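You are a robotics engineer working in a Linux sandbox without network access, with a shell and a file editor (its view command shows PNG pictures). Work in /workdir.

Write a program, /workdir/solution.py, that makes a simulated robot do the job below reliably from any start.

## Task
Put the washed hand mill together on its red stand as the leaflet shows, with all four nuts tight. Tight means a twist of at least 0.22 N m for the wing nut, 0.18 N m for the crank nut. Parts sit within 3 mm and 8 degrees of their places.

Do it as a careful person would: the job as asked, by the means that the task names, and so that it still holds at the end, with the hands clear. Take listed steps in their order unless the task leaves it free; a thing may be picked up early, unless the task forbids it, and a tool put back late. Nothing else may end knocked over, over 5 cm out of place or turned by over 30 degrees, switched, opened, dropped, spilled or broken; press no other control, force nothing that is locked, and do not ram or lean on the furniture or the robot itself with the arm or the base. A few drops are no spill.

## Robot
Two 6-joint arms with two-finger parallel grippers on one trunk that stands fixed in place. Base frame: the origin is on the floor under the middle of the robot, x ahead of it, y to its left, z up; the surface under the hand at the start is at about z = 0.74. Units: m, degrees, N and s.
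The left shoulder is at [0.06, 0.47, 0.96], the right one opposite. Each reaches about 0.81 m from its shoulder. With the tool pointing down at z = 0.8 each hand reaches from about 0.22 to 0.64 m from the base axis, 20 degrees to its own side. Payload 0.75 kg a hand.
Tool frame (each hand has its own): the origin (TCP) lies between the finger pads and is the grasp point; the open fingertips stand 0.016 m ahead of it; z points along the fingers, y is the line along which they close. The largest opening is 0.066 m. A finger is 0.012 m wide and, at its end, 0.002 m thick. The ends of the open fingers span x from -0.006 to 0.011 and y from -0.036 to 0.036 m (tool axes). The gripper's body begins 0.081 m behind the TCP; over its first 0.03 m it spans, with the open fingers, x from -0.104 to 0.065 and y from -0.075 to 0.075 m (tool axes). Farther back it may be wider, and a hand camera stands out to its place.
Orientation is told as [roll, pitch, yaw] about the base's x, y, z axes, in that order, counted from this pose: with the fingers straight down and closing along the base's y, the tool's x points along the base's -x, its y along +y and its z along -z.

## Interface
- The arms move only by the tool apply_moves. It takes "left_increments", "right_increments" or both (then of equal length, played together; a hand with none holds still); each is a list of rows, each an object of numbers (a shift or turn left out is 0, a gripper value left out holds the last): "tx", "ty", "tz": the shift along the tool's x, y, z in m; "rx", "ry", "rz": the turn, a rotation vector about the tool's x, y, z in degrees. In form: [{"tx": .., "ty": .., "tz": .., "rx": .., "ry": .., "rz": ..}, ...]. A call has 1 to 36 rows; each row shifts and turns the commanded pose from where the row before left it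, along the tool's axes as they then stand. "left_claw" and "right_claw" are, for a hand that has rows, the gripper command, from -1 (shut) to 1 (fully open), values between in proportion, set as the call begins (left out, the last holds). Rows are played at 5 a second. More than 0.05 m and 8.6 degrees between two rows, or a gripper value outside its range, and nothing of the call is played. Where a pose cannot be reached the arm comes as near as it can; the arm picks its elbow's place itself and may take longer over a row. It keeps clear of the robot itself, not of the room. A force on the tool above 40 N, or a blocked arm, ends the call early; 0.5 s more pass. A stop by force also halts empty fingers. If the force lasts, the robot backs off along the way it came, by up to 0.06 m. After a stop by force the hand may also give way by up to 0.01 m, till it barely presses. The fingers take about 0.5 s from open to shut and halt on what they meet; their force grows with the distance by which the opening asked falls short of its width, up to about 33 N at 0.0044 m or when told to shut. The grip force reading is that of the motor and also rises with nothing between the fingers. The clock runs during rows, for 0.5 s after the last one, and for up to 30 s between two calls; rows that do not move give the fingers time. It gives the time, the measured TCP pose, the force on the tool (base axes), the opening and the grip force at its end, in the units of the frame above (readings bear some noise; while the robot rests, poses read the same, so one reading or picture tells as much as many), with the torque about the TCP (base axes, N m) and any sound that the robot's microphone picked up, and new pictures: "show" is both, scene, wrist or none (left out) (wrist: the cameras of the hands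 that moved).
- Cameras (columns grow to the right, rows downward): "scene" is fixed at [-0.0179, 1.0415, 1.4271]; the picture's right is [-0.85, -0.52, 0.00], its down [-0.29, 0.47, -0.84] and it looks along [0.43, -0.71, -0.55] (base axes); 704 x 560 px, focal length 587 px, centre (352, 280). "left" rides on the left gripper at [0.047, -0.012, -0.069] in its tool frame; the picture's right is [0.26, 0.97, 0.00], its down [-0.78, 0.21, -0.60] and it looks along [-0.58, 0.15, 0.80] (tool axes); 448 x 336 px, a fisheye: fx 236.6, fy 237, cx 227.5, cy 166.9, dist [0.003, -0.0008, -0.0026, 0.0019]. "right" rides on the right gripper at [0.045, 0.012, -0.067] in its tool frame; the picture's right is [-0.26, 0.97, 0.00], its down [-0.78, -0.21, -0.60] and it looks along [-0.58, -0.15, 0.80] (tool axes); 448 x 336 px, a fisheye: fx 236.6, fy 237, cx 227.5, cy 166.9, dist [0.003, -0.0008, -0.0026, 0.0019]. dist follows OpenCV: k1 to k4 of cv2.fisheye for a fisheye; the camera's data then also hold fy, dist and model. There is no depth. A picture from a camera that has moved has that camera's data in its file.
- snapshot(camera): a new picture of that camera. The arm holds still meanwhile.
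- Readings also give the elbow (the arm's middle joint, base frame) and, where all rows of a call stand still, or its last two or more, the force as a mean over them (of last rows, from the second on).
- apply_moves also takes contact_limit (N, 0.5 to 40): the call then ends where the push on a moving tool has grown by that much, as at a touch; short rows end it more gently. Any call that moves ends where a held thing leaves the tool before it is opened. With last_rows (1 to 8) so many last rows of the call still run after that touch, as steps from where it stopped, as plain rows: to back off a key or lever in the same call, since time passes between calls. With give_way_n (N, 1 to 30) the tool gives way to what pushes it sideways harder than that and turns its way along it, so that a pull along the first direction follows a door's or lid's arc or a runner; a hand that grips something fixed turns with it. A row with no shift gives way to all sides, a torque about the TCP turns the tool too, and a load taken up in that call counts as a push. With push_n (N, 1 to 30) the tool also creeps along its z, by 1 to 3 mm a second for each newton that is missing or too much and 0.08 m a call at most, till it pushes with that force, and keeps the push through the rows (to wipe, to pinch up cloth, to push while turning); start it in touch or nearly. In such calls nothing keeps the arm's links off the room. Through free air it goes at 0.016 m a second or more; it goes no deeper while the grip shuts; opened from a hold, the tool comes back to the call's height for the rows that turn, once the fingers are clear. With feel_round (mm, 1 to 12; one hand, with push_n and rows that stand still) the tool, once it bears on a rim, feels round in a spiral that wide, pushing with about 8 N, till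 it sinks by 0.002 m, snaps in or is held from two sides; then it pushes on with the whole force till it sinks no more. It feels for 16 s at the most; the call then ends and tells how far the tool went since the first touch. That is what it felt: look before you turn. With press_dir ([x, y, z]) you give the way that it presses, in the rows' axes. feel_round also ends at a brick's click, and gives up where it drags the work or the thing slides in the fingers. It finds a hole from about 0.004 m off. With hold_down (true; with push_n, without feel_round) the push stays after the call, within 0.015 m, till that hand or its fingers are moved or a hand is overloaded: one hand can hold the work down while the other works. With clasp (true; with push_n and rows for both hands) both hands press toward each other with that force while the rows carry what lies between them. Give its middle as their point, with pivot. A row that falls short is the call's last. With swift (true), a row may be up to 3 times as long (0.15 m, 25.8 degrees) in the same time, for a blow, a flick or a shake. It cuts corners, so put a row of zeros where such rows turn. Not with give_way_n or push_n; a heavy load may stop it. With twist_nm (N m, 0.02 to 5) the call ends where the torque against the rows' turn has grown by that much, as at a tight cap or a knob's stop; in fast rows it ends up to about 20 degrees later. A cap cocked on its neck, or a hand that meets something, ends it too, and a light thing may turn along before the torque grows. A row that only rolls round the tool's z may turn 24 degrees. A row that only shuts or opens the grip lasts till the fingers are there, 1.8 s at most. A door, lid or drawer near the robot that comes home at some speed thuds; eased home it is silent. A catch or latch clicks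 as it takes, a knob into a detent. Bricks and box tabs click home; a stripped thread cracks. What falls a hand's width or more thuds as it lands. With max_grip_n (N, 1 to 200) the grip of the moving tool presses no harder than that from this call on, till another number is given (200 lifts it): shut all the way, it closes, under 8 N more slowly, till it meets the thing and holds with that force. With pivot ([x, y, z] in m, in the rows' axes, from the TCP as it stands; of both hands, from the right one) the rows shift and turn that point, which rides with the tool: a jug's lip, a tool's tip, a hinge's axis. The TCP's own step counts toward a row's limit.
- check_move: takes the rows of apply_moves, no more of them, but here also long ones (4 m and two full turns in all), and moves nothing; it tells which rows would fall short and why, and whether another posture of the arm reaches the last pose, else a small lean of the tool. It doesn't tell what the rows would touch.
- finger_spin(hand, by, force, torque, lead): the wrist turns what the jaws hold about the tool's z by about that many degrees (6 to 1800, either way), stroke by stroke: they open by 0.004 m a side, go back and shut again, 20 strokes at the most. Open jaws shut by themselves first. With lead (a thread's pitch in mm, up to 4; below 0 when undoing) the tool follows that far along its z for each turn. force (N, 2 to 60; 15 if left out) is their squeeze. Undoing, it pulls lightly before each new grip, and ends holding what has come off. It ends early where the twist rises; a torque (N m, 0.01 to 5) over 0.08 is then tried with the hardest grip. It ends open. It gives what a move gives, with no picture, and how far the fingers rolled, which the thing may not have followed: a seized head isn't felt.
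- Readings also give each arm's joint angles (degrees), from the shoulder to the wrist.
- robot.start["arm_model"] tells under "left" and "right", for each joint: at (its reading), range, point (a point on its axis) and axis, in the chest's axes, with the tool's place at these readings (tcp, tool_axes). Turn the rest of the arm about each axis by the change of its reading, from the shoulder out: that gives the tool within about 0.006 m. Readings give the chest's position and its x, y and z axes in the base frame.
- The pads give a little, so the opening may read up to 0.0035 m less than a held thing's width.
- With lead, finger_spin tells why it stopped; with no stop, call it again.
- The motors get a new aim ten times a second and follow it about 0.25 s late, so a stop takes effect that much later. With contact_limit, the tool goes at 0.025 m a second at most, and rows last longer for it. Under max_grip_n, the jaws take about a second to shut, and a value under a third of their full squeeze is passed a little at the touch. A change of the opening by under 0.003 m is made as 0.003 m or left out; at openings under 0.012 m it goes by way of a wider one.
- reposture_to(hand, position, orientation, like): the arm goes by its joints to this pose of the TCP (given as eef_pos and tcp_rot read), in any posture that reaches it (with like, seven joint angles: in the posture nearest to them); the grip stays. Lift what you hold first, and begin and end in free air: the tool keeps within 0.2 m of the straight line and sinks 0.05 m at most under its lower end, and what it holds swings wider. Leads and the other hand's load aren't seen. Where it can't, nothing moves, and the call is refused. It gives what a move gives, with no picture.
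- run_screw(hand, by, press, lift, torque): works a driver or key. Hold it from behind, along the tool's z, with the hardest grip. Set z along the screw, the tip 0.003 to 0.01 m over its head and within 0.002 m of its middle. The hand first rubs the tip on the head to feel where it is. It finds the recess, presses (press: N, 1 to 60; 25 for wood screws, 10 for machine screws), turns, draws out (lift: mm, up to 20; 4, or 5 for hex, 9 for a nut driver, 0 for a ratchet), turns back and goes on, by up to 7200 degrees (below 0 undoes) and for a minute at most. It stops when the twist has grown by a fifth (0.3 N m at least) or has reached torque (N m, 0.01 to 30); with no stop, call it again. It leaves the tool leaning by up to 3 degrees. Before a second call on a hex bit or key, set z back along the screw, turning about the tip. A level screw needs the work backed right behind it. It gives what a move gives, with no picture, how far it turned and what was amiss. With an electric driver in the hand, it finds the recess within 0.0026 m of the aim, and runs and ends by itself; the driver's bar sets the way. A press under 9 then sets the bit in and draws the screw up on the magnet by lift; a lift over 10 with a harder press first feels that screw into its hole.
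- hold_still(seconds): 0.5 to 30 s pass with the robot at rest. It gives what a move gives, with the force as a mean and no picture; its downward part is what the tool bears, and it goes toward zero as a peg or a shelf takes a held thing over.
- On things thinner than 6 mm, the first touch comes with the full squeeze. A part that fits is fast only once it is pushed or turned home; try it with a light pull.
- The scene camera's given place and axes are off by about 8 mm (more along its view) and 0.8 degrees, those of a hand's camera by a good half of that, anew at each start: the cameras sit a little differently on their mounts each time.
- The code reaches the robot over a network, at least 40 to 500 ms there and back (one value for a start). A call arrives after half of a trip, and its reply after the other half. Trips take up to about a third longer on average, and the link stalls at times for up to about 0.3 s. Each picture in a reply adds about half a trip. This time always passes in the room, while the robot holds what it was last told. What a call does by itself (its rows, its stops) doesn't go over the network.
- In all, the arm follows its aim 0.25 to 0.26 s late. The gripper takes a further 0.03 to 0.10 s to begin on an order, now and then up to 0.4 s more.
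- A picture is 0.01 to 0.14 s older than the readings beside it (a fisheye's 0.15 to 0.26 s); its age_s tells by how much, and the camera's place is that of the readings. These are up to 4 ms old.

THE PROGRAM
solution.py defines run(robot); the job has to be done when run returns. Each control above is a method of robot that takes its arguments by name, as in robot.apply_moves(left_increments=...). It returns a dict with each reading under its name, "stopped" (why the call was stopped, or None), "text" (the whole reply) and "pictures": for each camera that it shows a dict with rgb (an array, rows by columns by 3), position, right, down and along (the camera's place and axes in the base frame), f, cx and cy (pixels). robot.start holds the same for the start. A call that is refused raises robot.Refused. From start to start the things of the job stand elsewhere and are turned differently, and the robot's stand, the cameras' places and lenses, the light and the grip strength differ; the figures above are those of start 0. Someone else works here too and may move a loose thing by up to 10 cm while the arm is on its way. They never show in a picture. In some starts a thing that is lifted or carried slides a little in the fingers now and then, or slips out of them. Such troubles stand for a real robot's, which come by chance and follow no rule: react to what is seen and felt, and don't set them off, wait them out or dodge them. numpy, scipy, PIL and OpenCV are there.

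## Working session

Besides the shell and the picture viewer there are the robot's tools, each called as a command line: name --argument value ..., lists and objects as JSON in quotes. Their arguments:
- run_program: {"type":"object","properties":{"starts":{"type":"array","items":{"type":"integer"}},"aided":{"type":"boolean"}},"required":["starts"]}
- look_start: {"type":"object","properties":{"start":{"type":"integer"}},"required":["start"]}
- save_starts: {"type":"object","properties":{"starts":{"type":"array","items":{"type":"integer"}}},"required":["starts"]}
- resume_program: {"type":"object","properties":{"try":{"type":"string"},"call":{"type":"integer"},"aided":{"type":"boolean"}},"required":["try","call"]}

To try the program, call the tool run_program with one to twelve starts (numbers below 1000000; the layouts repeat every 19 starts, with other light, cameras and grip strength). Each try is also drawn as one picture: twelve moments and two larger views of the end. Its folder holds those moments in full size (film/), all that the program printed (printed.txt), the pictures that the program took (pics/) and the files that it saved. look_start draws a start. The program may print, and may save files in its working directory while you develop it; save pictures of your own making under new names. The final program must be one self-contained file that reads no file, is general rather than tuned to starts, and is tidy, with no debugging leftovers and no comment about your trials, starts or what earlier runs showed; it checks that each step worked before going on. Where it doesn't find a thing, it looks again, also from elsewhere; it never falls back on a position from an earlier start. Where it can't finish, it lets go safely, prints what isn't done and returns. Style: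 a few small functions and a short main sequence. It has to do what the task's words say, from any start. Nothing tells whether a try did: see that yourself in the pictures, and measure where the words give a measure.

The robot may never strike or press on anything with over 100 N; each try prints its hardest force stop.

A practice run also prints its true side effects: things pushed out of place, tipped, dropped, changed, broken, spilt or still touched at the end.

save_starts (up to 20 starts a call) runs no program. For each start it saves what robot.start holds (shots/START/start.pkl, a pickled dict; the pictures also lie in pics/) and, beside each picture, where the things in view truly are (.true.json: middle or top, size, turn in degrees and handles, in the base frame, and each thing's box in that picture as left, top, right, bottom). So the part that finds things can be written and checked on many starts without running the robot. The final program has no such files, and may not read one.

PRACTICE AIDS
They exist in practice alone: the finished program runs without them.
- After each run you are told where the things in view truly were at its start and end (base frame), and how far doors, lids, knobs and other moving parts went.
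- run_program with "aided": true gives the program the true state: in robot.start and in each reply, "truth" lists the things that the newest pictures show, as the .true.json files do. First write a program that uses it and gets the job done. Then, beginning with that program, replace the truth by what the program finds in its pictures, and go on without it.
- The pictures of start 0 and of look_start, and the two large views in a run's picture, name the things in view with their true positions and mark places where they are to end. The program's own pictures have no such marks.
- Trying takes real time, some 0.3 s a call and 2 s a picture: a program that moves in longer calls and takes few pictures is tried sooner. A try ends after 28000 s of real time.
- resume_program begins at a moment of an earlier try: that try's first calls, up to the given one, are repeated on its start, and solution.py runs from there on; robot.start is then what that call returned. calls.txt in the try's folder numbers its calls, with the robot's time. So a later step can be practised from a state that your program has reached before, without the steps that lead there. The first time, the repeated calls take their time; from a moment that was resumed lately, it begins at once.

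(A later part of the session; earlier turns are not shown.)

```bash
cd /workdir && cat src/c_view.py src/d_shape.py src/e_models.py
```

```text
# ---------------------------------------------------------------- pictures and calibration

class View:
    """The newest picture of an arm's fisheye camera."""

    def __init__(self, arm):
        picture = arm.reply['pictures'][arm.side]
        self.arm, self.gap, self.rgb = arm, arm.gap, np.ascontiguousarray(picture['rgb'][..., :3], np.uint8)
        self.focal = np.array([picture['f'], picture['fy']])
        self.centre = np.array([picture['cx'], picture['cy']])
        self.bend = np.r_[np.array(picture['dist'])[::-1], 1]
        self.q = arm.blend(arm.q, picture_pose(picture) @ inv(arm.mount))
        self.pose = arm.camera(self.q, arm.error)

    @property
    def eye(self):
        return self.pose[:3, 3]

    @property
    def fingers(self):
        return fingers(self.arm.tool(self.q), self.gap)

    @property
    @lru_cache(12)
    def gradients(self):
        smooth = cv2.GaussianBlur(self.rgb.astype(np.float32), (0, 0), 0.6)
        return [cv2.Scharr(smooth, -1, *axis).astype(np.int16) for axis in ((1, 0), (0, 1))]

    @property
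    @lru_cache(12)
    def colours(self):
        """The picture's colours against the table's, and a last channel that is 0 where the fingers are."""
        rows, columns = np.indices(self.rgb.shape[:2])
        clear = (np.hypot(columns - self.centre[0], rows - self.centre[1]) < 1.05 * self.focal[0]).astype(np.uint8)
        for finger in self.fingers:
            cv2.fillConvexPoly(clear, cv2.convexHull(self.project(finger.skin).astype(np.int32)), 0)
        colours = chroma(self.rgb) - self.arm.wood
        colours[(self.rgb[..., 0] > 240) & (colours[..., 1] > -0.17)] = 0
        return np.dstack([colours, cv2.erode(clear, np.ones((7, 7), np.uint8))])

    def shows(self, points, blockers=()):
        """Which points lie within the picture with nothing in front of them."""
        pixels = self.project(points)
        shown = np.all((pixels > 4) & (pixels < np.array(self.rgb.shape[1::-1]) - 5), axis=-1)
        shown &= norm(pixels - self.centre, axis=-1) < 1.05 * self.focal[0]
        for thing in blockers:
            shown[shown] = ~thing.hides(self.eye, points[shown])
        return shown

    def project(self, points):
        local = (points - self.eye) @ self.pose[:3, :3]
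        aside = np.hypot(local[..., 0], local[..., 1]) + 1e-12
        angle = np.minimum(np.arctan2(aside, local[..., 2]), 1.4)
        scale = angle * np.polyval(self.bend, angle * angle) / aside
        return self.centre + self.focal * local[..., :2] * scale[..., None]

    def sample(self, image, pixels, outside=0):
        """The image's values at these pixels."""
        spots = pixels.reshape(-1, pixels.shape[-2], 2).astype(np.float32)
        values = cv2.remap(image, spots, None, cv2.INTER_LINEAR, borderValue=[outside] * 4)
        return values.reshape(pixels.shape[:-1] + image.shape[2:])


def chroma(rgb):
    """Logarithms of red over green, of green over blue and of the brightness."""
    level = np.log(cv2.GaussianBlur(rgb.astype(np.float32), (0, 0), 0.8) + 6)
    return np.dstack([level[..., 0] - level[..., 1], level[..., 1] - level[..., 2], level.mean(2)])


def wood_colour(views):
    colours = np.vstack([chroma(view.rgb)[:170:4, ::4].reshape(-1, 3) for view in views])
    red = np.concatenate([view.rgb[:170:4, ::4, 0].ravel() for view in views])
    wooden = (colours[:, 2] > 4.3) & (colours[:, 1] > 0.2) & (colours[:, 1] < 0.6)
    unclipped = wooden & (red <= max(np.percentile(red[wooden], 25), 230))
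    return np.array([*np.median(colours[unclipped, :2], axis=0), np.median(colours[wooden, 2])])


def grain_map(view):
    """The table's grain as seen from above in 1 mm cells: the map, where it is valid, and its first cell."""
    colour = chroma(view.rgb) - view.arm.wood
    bare = (abs(colour[..., 0]) < 0.12) & (abs(colour[..., 1]) < 0.2) & (colour[..., 2] > -0.9)
    bare = cv2.erode(bare.astype(np.uint8), np.ones((5, 5), np.uint8)).astype(np.float32)
    first = np.round(view.eye[:2] / MM).astype(int) - 300
    points = np.dstack([*((np.mgrid[:600, :600] + first[:, None, None]) * MM), np.full((600, 600), TABLE)])
    pixels = view.project(points)
    valid = view.sample(bare, pixels) > 0.99
    valid &= norm(points - view.eye, axis=2) ** 2 / (view.eye[2] - TABLE) < 2.8 * MM * view.focal[0]
    weight = valid.astype(np.float32)
    grey = view.sample(np.log(view.rgb[..., 1:].mean(2, dtype=np.float32) + 8), pixels) * weight
    fine, broad = [cv2.GaussianBlur(grey, (0, 0), s) / (cv2.GaussianBlur(weight, (0, 0), s) + 1e-4) for s in (1, 6)]
    return ((fine - broad) * weight).astype(np.float16), cv2.blur(weight, (41, 41)) > 0.88, first


def match_grain(one, other, radius, half=20):
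    """Patches of grain found in both maps: their two places and how sharply they are fixed."""
    cells = np.argwhere(one[1][::24, ::24]) * 24
    theirs = cells + one[2] - other[2]
    inside = (np.minimum(cells - half, theirs - half - radius).min(1) >= 0)
    inside &= np.maximum(cells + half, theirs + half + radius).max(1) < 600
    for (i, j), (k, m) in zip(cells[inside], theirs[inside]):
        if not other[1][k, m]:
            continue
        patch = one[0][i - half:i + half + 1, j - half:j + half + 1]
        area = other[0][k - half - radius:k + half + radius + 1, m - half - radius:m + half + radius + 1]
        score = cv2.matchTemplate(area.astype(np.float32), patch.astype(np.float32), cv2.TM_CCOEFF_NORMED)
        y, x = np.unravel_index(score.argmax(), score.shape)
        if score[y, x] < 0.7 or min(y, x) < 1 or max(y, x) >= 2 * radius:
            continue
        s = score[y - 1:y + 2, x - 1:x + 2]
        skew = (s[0, 2] + s[2, 0] - s[0, 0] - s[2, 2]) / 4
        curve = np.array([[2 * s[1, 1] - s[0, 1] - s[2, 1], skew], [skew, 2 * s[1, 1] - s[1, 0] - s[1, 2]]])
        sharp, axes = np.linalg.eigh(curve)
        if sharp[0] > 1e-4:
            fine = np.clip(np.linalg.solve(curve, [s[2, 1] - s[0, 1], s[1, 2] - s[1, 0]]) / 2, -1, 1)
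            there = other[2] + (k + y - radius, m + x - radius) + fine
            yield (one[2] + (i, j)) * MM, there * MM, (axes * np.sqrt(sharp / 0.1)).T


def grain_ties(views, radius):
    """For pairs of overlapping views: the rays of the second to shared patches, and matrices that turn the
    first one's lines of sight to these patches into misses, in units of their accuracy."""
    maps = [grain_map(view) for view in views]
    areas = [set(map(tuple, (np.argwhere(m[1][::20, ::20]) * 20 + m[2]) // 20)) for m in maps]
    ties = []
    for i, view in enumerate(views):
        partners = sorted(set(range(len(views))) - {i}, key=lambda j: -len(areas[i] & areas[j]))
        for j in partners[:4] + [j for j in partners[4:] if views[j].arm is not view.arm][:2]:
            found = list(match_grain(maps[i], maps[j], radius))
            if found:
                mine, theirs, sharp = map(np.array, zip(*found))
                mine, theirs = [np.c_[p, np.full(len(p), TABLE)] - v.eye for p, v in ((mine, view), (theirs, views[j]))]
                flatten = np.dstack([np.tile(np.eye(2), (len(mine), 1, 1)), -mine[:, :2] / mine[:, 2:]])
                gauge = sharp @ flatten @ view.pose[:3, :3] * norm(mine, axis=1)[:, None, None] / (0.3 * MM)
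                ties.append((np.full(len(mine), i), np.full(len(mine), j), theirs @ views[j].pose[:3, :3], gauge))
    if not ties:
        raise Trouble("the table's grain cannot be made out")
    return [np.concatenate(column) for column in zip(*ties)]


def calibrate(arms, views, radii=(45, 30, 10, 5)):
    """Finds the arms' errors that make the table's grain agree between all views."""
    def misses(errors):
        errors = dict(zip(arms, errors.reshape(len(arms), -1)))
        poses = np.array([view.arm.camera(view.q, errors[view.arm]) for view in views])
        a, b = poses[first], poses[second]
        sight = np.einsum('nij,nj->ni', b[:, :3, :3], rays)
        points = b[:, :3, 3] + sight * (TABLE - b[:, 2:3, 3]) / sight[:, 2:]
        return np.einsum('nij,nj->ni', gauge, unit(np.einsum('nji,nj->ni', a[:, :3, :3], points - a[:, :3, 3])))

    for arm in arms:
        arm.wood = wood_colour([view for view in views if view.arm is arm])
    errors = np.concatenate([arm.error for arm in arms])
    prior = np.tile(ERROR_SPREAD, len(arms)) ** -2
    for radius in radii:
        first, second, rays, gauge = grain_ties(views, radius)
        miss = misses(errors)
        slope = np.array([(misses(errors + step) - miss).ravel() for step in 1e-6 * np.eye(len(errors))]) / 1e-6
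        for scale in np.geomspace(2 * radius, 1.2, 20):
            size = (miss ** 2).sum(1) / scale ** 2
            weighted = slope * np.repeat(1 / (1 + size) / (1 + size / 9), 2) / max(1, scale / 3) ** 2
            errors = errors - np.linalg.solve(weighted @ slope.T + np.diag(prior), weighted @ miss.ravel() + prior * errors)
            miss = misses(errors)
        for arm, error in zip(arms, errors.reshape(len(arms), -1)):
            arm.error = error
        for view in views:
            view.pose = view.arm.camera(view.q, view.arm.error)
    return np.median(norm(miss, axis=1))


# ---------------------------------------------------------------- shapes

def lathe(*profile, at=(0, 0), count=36):
    """A solid of rings (radius, z). A third number makes a ring a hexagon, with that radius to its flats."""
    angle = np.arange(count) * 2 * np.pi / count
    radii = [r / np.cos(angle % (60 * DEG) - 30 * DEG) if hexagon else r for r, _, *hexagon in profile]
    return np.array([np.c_[at[0] + r * np.cos(angle), at[1] + r * np.sin(angle), np.full(count, ring[1])]
                     for r, ring in zip(radii, profile)])


def loft(sections):
    """A solid through convex sections, closed at both ends."""
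    sections = np.array(sections, float)
    ends = np.broadcast_to(sections.mean(1, keepdims=True), sections.shape)
    return np.concatenate([ends[:1], sections, ends[-1:]])


def slab(outline, half):
    return loft([[(x, y, z) for x, z in outline] for y in (-half, half)])


def box(x0, x1, half, z0, z1):
    return slab([(x0, z0), (x1, z0), (x1, z1), (x0, z1)], half)


def around(solid, *degrees):
    return [carry(turn(angle * DEG), solid) for angle in degrees]


def fractions(count):
    return (np.arange(count) + 0.5) / count


class Shape:
    """Solids as triangles, as samples of their edges and as points all over their skin."""

    def __init__(self, *solids, step=2 * MM):
        quads, edges = [], []
        for a in solids:
            b = np.roll(a, -1, 1)
            c, d = np.roll(b, -1, 0), np.roll(a, -1, 0)
            normal = np.cross(c - a, d - b)
            outward = np.sign((normal * a).sum())
            normal = unit(normal) * outward
            quads.append(np.stack([a, b, c, d][::int(outward)], 2).reshape(-1, 4, 3) * MM)
            edges += [np.stack([a * MM, end * MM, normal, np.roll(normal, 1, axis)], 2).reshape(-1, 4, 3)
                      for axis, end in enumerate((b, d))]
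        quads, edges = np.concatenate(quads), np.concatenate(edges)
        self.triangles = np.concatenate([quads[:, :3], quads[:, [0, 2, 3]]])
        self.skin = np.vstack([self.sprinkle(*quad, 0.8 * step) for quad in quads])
        self.centre = np.average(self.triangles.sum(1) / 4, 0, np.linalg.det(self.triangles))
        self.radius = norm(self.skin - self.centre, axis=1).max()
        start, end, left, right = edges.transpose(1, 0, 2)
        length, bend = norm(end - start, axis=1), (left * right).sum(1)
        real = (bend < 0.9999) & (length > 0.2 * MM) & (norm(left, axis=1) * norm(right, axis=1) > 0.5)
        counts = np.maximum(np.round(length / step), 1).astype(int) * real
        which = np.repeat(np.arange(len(edges)), counts)
        self.points = start[which] + np.concatenate([fractions(n) for n in counts if n])[:, None] * (end - start)[which]
        self.tangents, self.sides, self.sharp = unit(end - start)[which], edges[which, 2:], bend[which] < 0.8
        self.weights = np.minimum(length[which] / counts[which] / step, 1)

    @staticmethod
    def sprinkle(a, b, c, d, step):
        u = fractions(int(np.ceil(max(norm(b - a), norm(c - d)) / step)))[:, None, None]
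        v = fractions(int(np.ceil(max(norm(d - a), norm(c - b)) / step)))[:, None]
        return ((a + u * (b - a)) * (1 - v) + (d + u * (c - d)) * v).reshape(-1, 3)

    def hides(self, eye, points):
        """Which of the points it hides from an eye; all in its own frame."""
        sight, hidden = points - eye, np.zeros(len(points), bool)
        along = np.clip(sight @ (self.centre - eye) / (sight * sight).sum(1), 0, 1)
        near = np.flatnonzero(norm(eye + along[:, None] * sight - self.centre, axis=1) < self.radius)
        if len(near):
            corners = self.triangles - eye
            duals = np.cross(np.roll(corners, -1, 1), np.roll(corners, -2, 1))
            volume = (duals[:, 0] * corners[:, 0]).sum(1)
            duals = (duals[volume < -1e-13] / volume[volume < -1e-13, None, None]).transpose(1, 0, 2)
            for some in np.array_split(near, len(near) // 200 + 1):
                shares = duals.astype(np.float32) @ sight[some].T.astype(np.float32)
                behind = shares.sum(0) > 1 + 0.5 * MM / norm(sight[some], axis=1)
                hidden[some] = ((shares.min(0) > 0.001) & behind).any(0)
        return hidden

    def outline(self, eye):
        """The edge samples on its silhouette and on creases that face the eye."""
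        facing = ((eye - self.points)[:, None] * self.sides).sum(2) > 0
        return np.flatnonzero((facing[:, 0] != facing[:, 1]) | (self.sharp & facing[:, 0]))


class Thing:
    """A model at a pose."""

    def __init__(self, name, pose):
        self.name, self.shape, self.pose = name, SHAPES[name], pose

    @property
    def centre(self):
        return carry(self.pose, self.shape.centre)

    @property
    def skin(self):
        return carry(self.pose, self.shape.skin)

    def hides(self, eye, points):
        back = inv(self.pose)
        return self.shape.hides(carry(back, eye), carry(back, points))


# ---------------------------------------------------------------- the mill and the gripper

POST = 82
WING = [(7.4, 1.7), (17.8, 9), (19.3, 19.5), (17.2, 22), (11.1, 22), (6.7, 10.5)]
CHUTE = slab([(-100, 28), (-52, 47), (-52, 61), (-100, 42.5)], 1)
FINGER = loft([[(x0, y0, z), (x1, y0, z), (x1, y1, z), (x0, y1, z)] for x0, x1, y0, y1, z in [
    (-3, 8, 0, 2, 16), (-24, 28, 2, 22, -42), (-24, 28, 2.5, 26, -52), (-16, 20, 3, 28, -57), (-16, 20, 3, 30, -75)]])
SHAPES = {
    'finger': Shape(FINGER, step=4 * MM),
    'thumb': Shape(FINGER * (1, -1, 1), step=4 * MM),
    'stand': Shape(lathe((13, 0), (102, 0), (102, 8), (64, 8), (64, 44), (51.5, 44), (51.5, 50), (13, 50), count=72),
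                   *around(lathe((0, 8), (11.5, 8), (11.5, 60), (4, 60), (4, 114), (0, 114), at=(POST, 0), count=18),
                           0, 120, 240),
                   *around(lathe((0, 8), (6.2, 8), (6.2, 13), (0, 13), at=(86, 0), count=12), 60, 150, 210, 300),
                   slab([(-100, 28), (-52, 47), (-52, 49), (-100, 30)], 16.5), CHUTE + (0, 17.5, 0), CHUTE - (0, 17.5, 0)),
    'block': Shape(box(-23, 77, 22, 0, 30), lathe((13, 29), (13.1, 29), (13.1, 30.1), (13, 30.1), at=(52, 0)),
                   box(-44.3, -23, 11, 0, 3), box(77, 98.3, 11, 0, 3)),
    'bush': Shape(lathe((7.45, 0), (11.7, 0), (11.7, 18), (17, 18), (17, 28), (7.45, 28))),
    'shaft': Shape(lathe((0, 0), (6.4, 0), (6.4, 26), (14, 26), (14, 29), (7.5, 29, 6), (7.5, 139, 6), (4.7, 139, 6),
                         (4.7, 151, 6), (4, 151), (4, 163), (0, 163))),
    'sweeper': Shape(lathe((8.7, 11, 6), (16, 11), (16, 23), (8.7, 23, 6)),
                     *around(box(20, 49, 2, 0, 16), 30, 150, 270), *around(box(15, 21, 2, 12, 15.9), 30, 150, 270)),
    'round plate': Shape(lathe((8.9, 0, 6), (48, 0), (48, 7.3), (15.6, 7.3), (15.6, 18), (8.9, 18, 6), count=48)),
    'auger': Shape(lathe((8.5, 0, 6), (15, 0), (15, 40), (8.5, 40, 6))),
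    'guard': Shape(loft(around(np.array([(54, 0, 0), (58, 0, 0), (58, 0, 40), (54, 0, 40)]), *np.linspace(-157, 157, 48)))),
    'spacer': Shape(lathe((5.1, 0), (9, 0), (9, 26), (5.1, 26))),
    'eared plate': Shape(lathe((24, 0), (50, 0), (50, 7), (29, 7), (29, 19), (24, 19), count=48),
                         *around(lathe((5.3, 0), (12, 0), (12, 7), (5.3, 7), at=(POST, 0), count=24), 0, 120, 240),
                         *around(box(48, 73, 7.7, 0, 7), 0, 120, 240)),
    'buffer': Shape(lathe((4.95, 0), (11, 0), (11, 9), (4.95, 9))),
    'wing nut': Shape(lathe((4.2, 0), (8.4, 0), (8.4, 11.5), (4.2, 11.5), count=24),
                      *around(slab(WING, 1.5), 0, 180), step=1.5 * MM),
    'hopper': Shape(lathe((30, 0), (33, 0), (33, 12), (56, 70), (53, 70), (30, 12), count=48)),
    'crank': Shape(lathe((5.8, 0, 6), (13, 0), (13, 13.5), (5.8, 13.5, 6)), box(11, 96, 6.7, 0, 5.5),
                   lathe((0, 5.5), (6, 5.5), (12.7, 37), (8, 58), (0, 60), at=(89.5, 0), count=24)),
    'crank nut': Shape(lathe((4.1, 0), (10.6, 0), (10.6, 6.4), (15.7, 6.4), (15.7, 18), (4.1, 18))),
}
RED, BRASS, IRON, STEEL = (0.7, 0.0, -0.8), (0.14, 0.65, -0.6), (-0.14, -0.3, -0.5), (-0.14, -0.28, -0.1)
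COLOURS = {'stand': RED, 'block': STEEL, 'shaft': (-0.03, -0.05, -0.6), 'hopper': RED, 'eared plate': IRON,
           'round plate': IRON, 'guard': BRASS, 'crank': RED, 'sweeper': (-0.5, 0.1, -0.6), 'crank nut': (-0.6, -0.8, -0.3),
           'auger': STEEL, 'bush': BRASS, 'spacer': BRASS, 'buffer': (-0.06, -0.17, -1.1), 'wing nut': STEEL}
PERIODS = {'stand': 360, 'block': 360, 'shaft': 60, 'eared plate': 120, 'round plate': 60, 'guard': 360,
           'crank': 360, 'sweeper': 120, 'auger': 60, 'wing nut': 180}


def fingers(tool, gap):
    return [Thing('finger', tool @ shift(y=gap / 2)), Thing('thumb', tool @ shift(y=-gap / 2))]
```

```bash
cd /workdir && cat src/f_fit.py src/g_find.py
```

```text
# ---------------------------------------------------------------- fitting models to pictures

def spread(x, y, z, rx, ry, rz):
    """How far a pose may be off, given in millimetres and degrees."""
    return np.array([x * MM, y * MM, z * MM, rx * DEG, ry * DEG, rz * DEG])


def visible_edges(things, view, others):
    """Points on the things' edges that a view shows, their directions and their weights."""
    samples = []
    for thing in things:
        some = thing.shape.outline(carry(inv(thing.pose), view.eye))
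        samples.append(np.c_[carry(thing.pose, thing.shape.points[some]),
                             thing.shape.tangents[some] @ thing.pose[:3, :3].T, thing.shape.weights[some]])
    samples = np.vstack(samples)
    samples = samples[view.shows(samples[:, :3], [*view.fingers, *things, *others])]
    return samples[:, :3], samples[:, 3:6], samples[:, 6]


def edge_peaks(view, pixels, normals, reach):
    """Along each normal: the distances at which the picture has an edge across it, and how clear each is."""
    steps = np.arange(-reach, reach + 0.1, 0.5)
    gx, gy = [view.sample(g, pixels[:, None] + steps[:, None] * normals[:, None]) / 32 for g in view.gradients]
    nx, ny = normals.T[..., None, None]
    strength = np.maximum(norm(gx * nx + gy * ny, axis=2) - 0.7 * norm(gx * ny - gy * nx, axis=2), 0)
    a, b, c = strength[:, :-2], strength[:, 1:-1], strength[:, 2:]
    peak = (b > a) & (b >= c)
    offsets = steps[1:-1] + peak * 0.25 * (a - c) / np.minimum(a - 2 * b + c, -1e-6)
    return offsets, peak * b * b / (b * b + 36) * np.sqrt(np.minimum(b, 40) / 20)


def edge_rows(view, points, tangents, frame, reach):
    """How the edges move across themselves in the picture as `frame` moves, and the peaks near them."""
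    pixels = view.project(points)
    normals = unit(view.project(points + 0.1 * MM * tangents) - pixels)[:, ::-1] * (1, -1)
    push = ((view.project(points + 1e-5 * frame[:3, :3].T[:, None]) - pixels) * normals).sum(2).T / 1e-5
    return np.c_[push, np.cross(carry(inv(frame), points), push)], *edge_peaks(view, pixels, normals, reach)


def fit(things, views, frame, leeway, others=(), reach=6):
    """The motion of things as one, with `leeway` in the axes of `frame`, that lays their edges on those in the
    pictures, and the share of their edges that the pictures then bear out."""
    seen = [(view, *visible_edges(things, view, others)) for view in views]
    seen = [entry for entry in seen if len(entry[1]) > 5]
    if not seen:
        return np.eye(4), 0.0
    weights, state = np.concatenate([entry[3] for entry in seen]), np.zeros(6)
    for blurs in np.geomspace(reach / 2, 0.6, 12).reshape(3, 4):
        move = frame @ motion(state) @ inv(frame)
        rows = [edge_rows(view, carry(move, points), tangents @ move[:3, :3].T, move @ frame, round(2 * blurs[0]) + 1)
                for view, points, tangents, _ in seen]
        slope, offsets, clear = map(np.concatenate, zip(*rows))
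        step = np.zeros(6)
        for blur in np.repeat(blurs, 2):
            pull = clear * np.exp(-0.5 * ((offsets - (slope @ step)[:, None]) / blur) ** 2)
            total = pull.sum(1)
            trust = weights * total / (total + 0.15)
            aim = (pull * offsets).sum(1) / (total + 1e-9)
            step = np.linalg.solve(slope.T * trust @ slope + np.diag(leeway ** -2),
                                   slope.T @ (trust * aim) - state / leeway ** 2)
        state = between(np.eye(4), motion(state) @ motion(step))
    return frame @ motion(state) @ inv(frame), trust.sum() / weights.sum()


def adjust(thing, views, leeway, others=(), reach=6):
    """Fits one thing, with `leeway` about its middle and in the base's axes."""
    move, support = fit([thing], views, shift(*thing.centre), leeway, others, reach)
    thing.pose = move @ thing.pose
    return support


# ---------------------------------------------------------------- finding things

SURE, LIKELY = 0.58, 0.4
REVERSIBLE = ('spacer', 'buffer', 'auger', 'guard')
PLAINNESS = {'block': 0.01, 'shaft': 0.01, 'stand': 0.1}
CELL, CORNER, CELLS = 2 * MM, np.array([0.1, -0.85]), (420, 950)
X, Y = np.indices(CELLS) * CELL + CORNER[:, None, None]


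def cells(points):
    """The map cells that points lie over."""
    return tuple(np.clip(((points[..., i] - CORNER[i]) / CELL + 0.5).astype(int), 0, CELLS[i] - 1) for i in (0, 1))


def disc(radius):
    return cv2.getStructuringElement(cv2.MORPH_ELLIPSE, (2 * radius + 1,) * 2)


def height_map(things):
    heights = np.zeros(CELLS, np.float32)
    for thing in things:
        skin = thing.skin
        np.maximum.at(heights, cells(skin), (skin[:, 2] - TABLE).astype(np.float32))
    return heights


def hull(mask):
    points = cv2.convexHull(np.argwhere(mask)[:, ::-1].astype(np.int32))
    return cv2.fillConvexPoly(np.zeros(CELLS, np.uint8), points, 1) > 0


def clearance(free):
    """Each cell's distance from the nearest one that is not free."""
    return cv2.distanceTransform(free.astype(np.uint8), cv2.DIST_L2, 5) * CELL


def mosaic(views, level):
    """The mean colour that the views see at each cell, at a height over the table."""
    total = np.zeros(CELLS + (4,), np.float32)
    for view in views:
        window = tuple(slice(max(c - 170, 0), min(c + 170, n)) for c, n in zip(cells(view.eye), CELLS))
        points = np.dstack([X[window], Y[window], np.full(X[window].shape, TABLE + level)])
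        colour = view.sample(view.colours, view.project(points))
        weight = (colour[..., 3] > 0.99) * (view.eye[2] - TABLE) ** 3 / norm(points - view.eye, axis=2) ** 5
        total[window] += colour * weight[..., None]
    return np.where(total[..., 3:] > 0.01, total[..., :3] / (total[..., 3:] + 1e-9), np.float32(9))


def likeness(colours, name):
    """From 0 for the table's colour or any other to 1 for that of the named thing."""
    scale = np.array([0.06, 0.08, 0.45], np.float32)
    colours, own = colours / scale, np.array(COLOURS[name], np.float32) / scale
    share = np.clip(colours @ own / (own @ own), 0, 1.5)
    stray = norm(colours - share[..., None] * own, axis=-1) / (1 + 0.1 * norm(own))
    return np.minimum(share, 1) * np.exp(-0.5 * stray ** 2)


def resting_poses(shape):
    """The ways in which a shape can lie on the table, rolled about its x axis; upright comes first."""
    poses = turn(np.arange(0, 360, 2) * DEG, 0) @ shift(*-shape.centre)
    depth = -(poses[:, 2, :3] @ shape.skin[::3].T).min(1) - poses[:, 2, 3]
    stable = [k for k in range(91) if depth[k] <= np.roll(depth, 8 - k)[:17].min()]
    return [shift(z=TABLE + depth[k]) @ poses[k] for k in [0, *(k for k in stable if k > 10)]]


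def stencil(shape, pose):
    """Weights for the cells round a thing, positive on its lower faces and negative beside it, and their height."""
    reach = int(shape.radius / CELL) + 6
    top, skin = np.zeros((2 * reach + 1,) * 2, np.float32), carry(pose, shape.skin)
    np.maximum.at(top, tuple(np.round(skin[:, :2].T / CELL).astype(int) + reach), skin[:, 2] - TABLE + 1e-5)
    level = 0.75 * np.percentile(top[top > 0], 10)
    own, body = (top > 0) & (top < level + 24 * MM), (top > 0).astype(np.uint8)
    beside = cv2.dilate(body, disc(4)) > cv2.dilate(body, disc(1))
    return (own / own.sum() - 1.1 * beside / beside.sum()).astype(np.float32), level


def nearest_views(views, point, count=6):
    views = [view for view in views if view.shows(point[None], view.fingers)[0]]
    return sorted(views, key=lambda view: norm(view.eye - point))[:count]


def leaflet_heights(views, things):
    """The heights of the leaflet, which leans back from its foot behind the stand."""
    colours, x, y = mosaic(views, 0), X - things[0].pose[0, 3], Y - things[0].pose[1, 3]
    paper = (colours[..., 1] < -0.14) & (colours[..., 2] > -0.5) & (x > 0.12) & (abs(y) < 0.5) & (height_map(things) == 0)
    paper = cv2.morphologyEx(paper.astype(np.uint8), cv2.MORPH_OPEN, disc(2))
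    outlines, foot = cv2.findContours(paper, cv2.RETR_EXTERNAL, cv2.CHAIN_APPROX_SIMPLE)[0], np.zeros(CELLS, np.uint8)
    outlines = [outline for outline in outlines if cv2.arcLength(outline, True) * CELL > 0.3]
    if outlines:
        cv2.fillConvexPoly(foot, cv2.convexHull(np.vstack(outlines)), 1)
    behind = np.maximum.accumulate(cv2.dilate(foot, np.ones((5, 31), np.uint8)), 0)
    return np.minimum(np.cumsum(behind, 0) * CELL * 1.8, 0.28).astype(np.float32)


def colour_share(thing, views, others):
    """How much of what the views show of a thing has its colour."""
    skin, shares = thing.skin[::len(thing.shape.skin) // 300], []
    for view in views:
        shown = skin[view.shows(skin, [*view.fingers, thing, *others])]
        if len(shown):
            shares += list(likeness(view.sample(view.colours, view.project(shown))[:, :3], thing.name))
    return np.mean(shares) if shares else 0.0


def weigh(thing, views, others, heights):
    """Fits a thing that may be some millimetres off, and tells how well the pictures then bear it out.
    It may tilt only where it lies on its side or over something else."""
    adjust(thing, views, spread(4, 4, 2, 0.1, 0.1, 10), others)
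    loose = lean(thing.pose) % np.pi > 10 * DEG or heights[cells(thing.skin)].any()
    tilt = min(1.2 * MM / thing.shape.radius ** 2, 4) if loose else 0.02
    support = adjust(thing, views, spread(2, 2, 2, tilt, tilt, 5), others, 3)
    return support * min(colour_share(thing, views, others) / PLAINNESS.get(thing.name, 0.25), 1)


def best_turn(thing, views, others, degrees):
    """Turns a thing about its own axis to whichever of these angles the pictures bear out best."""
    trials = []
    for angle in degrees:
        turned = Thing(thing.name, thing.pose @ turn(angle * DEG))
        move, support = fit([turned], views, turned.pose, spread(1, 1, 0.3, 0.1, 0.1, 6), others, 4)
        trials.append((support, move @ turned.pose))
    thing.pose = max(trials, key=lambda trial: trial[0])[1]


def best_apart(found):
    """Things with their merits, best first, without those that stand in the place of a better one."""
    found = sorted(found, key=lambda entry: -entry[0])
    return [(merit, thing) for k, (merit, thing) in enumerate(found)
            if all(norm(thing.centre - better.centre) > 14 * MM for _, better in found[:k])]


class Search:
    """Looks for things in a set of views: first by their colour as seen from above, then by their edges."""

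    def __init__(self, views, area):
        self.views, self.area, self.mosaics = views, area, {}

    def hints(self, name, rest, free):
        """Likely poses of a thing that lies in this way, with their scores."""
        shape = SHAPES[name]
        level = round(stencil(shape, rest)[1] / (7 * MM))
        if level not in self.mosaics:
            self.mosaics[level] = mosaic(self.views, level * 7 * MM)
        like = likeness(self.mosaics[level], name) * free
        period = PERIODS.get(name, 1) if abs(rest[2, 2]) > 0.99 else 360
        best, yaws = np.zeros(CELLS, np.float32), np.zeros(CELLS)
        for yaw in np.arange(0, period * DEG, min(15 * DEG, 8 * MM / shape.radius)):
            score = cv2.filter2D(like, -1, stencil(shape, turn(yaw) @ rest)[0], borderType=cv2.BORDER_CONSTANT)
            yaws[score > best] = yaw
            best = np.maximum(best, score)
        peaks = map(tuple, np.argwhere((best == cv2.dilate(best, disc(5))) & (best > 0.06)))
        return [(best[c], shift(*(CORNER + np.array(c) * CELL)) @ turn(yaws[c]) @ rest) for c in peaks]

    def trials(self, name, pose, others, heights):
        """The thing fitted from a hint: as it is, turned where its colour hides its turn, and perched on something."""
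        thing = Thing(name, pose)
        views = nearest_views(self.views, thing.centre)
        others = [other for other in others if norm(other.centre - thing.centre) < 0.25]
        if name == 'stand':
            weigh(thing, views, others, heights)
            best_turn(thing, views[:3], others, range(0, 120, 10))
            best_turn(thing, views, others, (0, 120, 240))
        if name == 'auger':
            adjust(thing, views, spread(4, 4, 2, 0.1, 0.1, 10), others)
            best_turn(thing, views, others, (0, 20, 40))
        second = pose @ shift(x=54 * MM) @ turn(np.pi) if name == 'block' else shift(z=8 * MM) @ pose
        for thing in (thing, Thing(name, second)):
            merit = weigh(thing, views, others, heights)
            yield merit * np.mean(thing.skin[:, 2] - TABLE > heights[cells(thing.skin)] - 3 * MM) ** 2, thing

    def find(self, name, count, others, fallen=False):
        """Up to `count` things of one name that are not among the others, with their merits."""
        alike = [other for other in others if likeness(np.array(COLOURS[other.name]), name) > 0.4]
        heights = height_map(others)
        free = self.area & (heights < 12 * MM) & (cv2.dilate(height_map(alike), disc(2)) == 0)
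        rests = resting_poses(SHAPES[name])
        rests = rests[:len(rests) - (name in REVERSIBLE)] if fallen else rests[name == 'wing nut':][:1]
        hints = sorted((hint for rest in rests for hint in self.hints(name, rest, free)), key=lambda hint: -hint[0])
        found = []
        for _, pose in hints[:count + 30]:
            for merit, thing in self.trials(name, pose, others, heights):
                found.append((merit, thing))
                if merit > SURE:
                    break
            found = best_apart(found)
            if sum(merit > SURE for merit, _ in found) >= count and not fallen:
                break
        return [(merit, thing) for merit, thing in found[:count] if merit > LIKELY]
```

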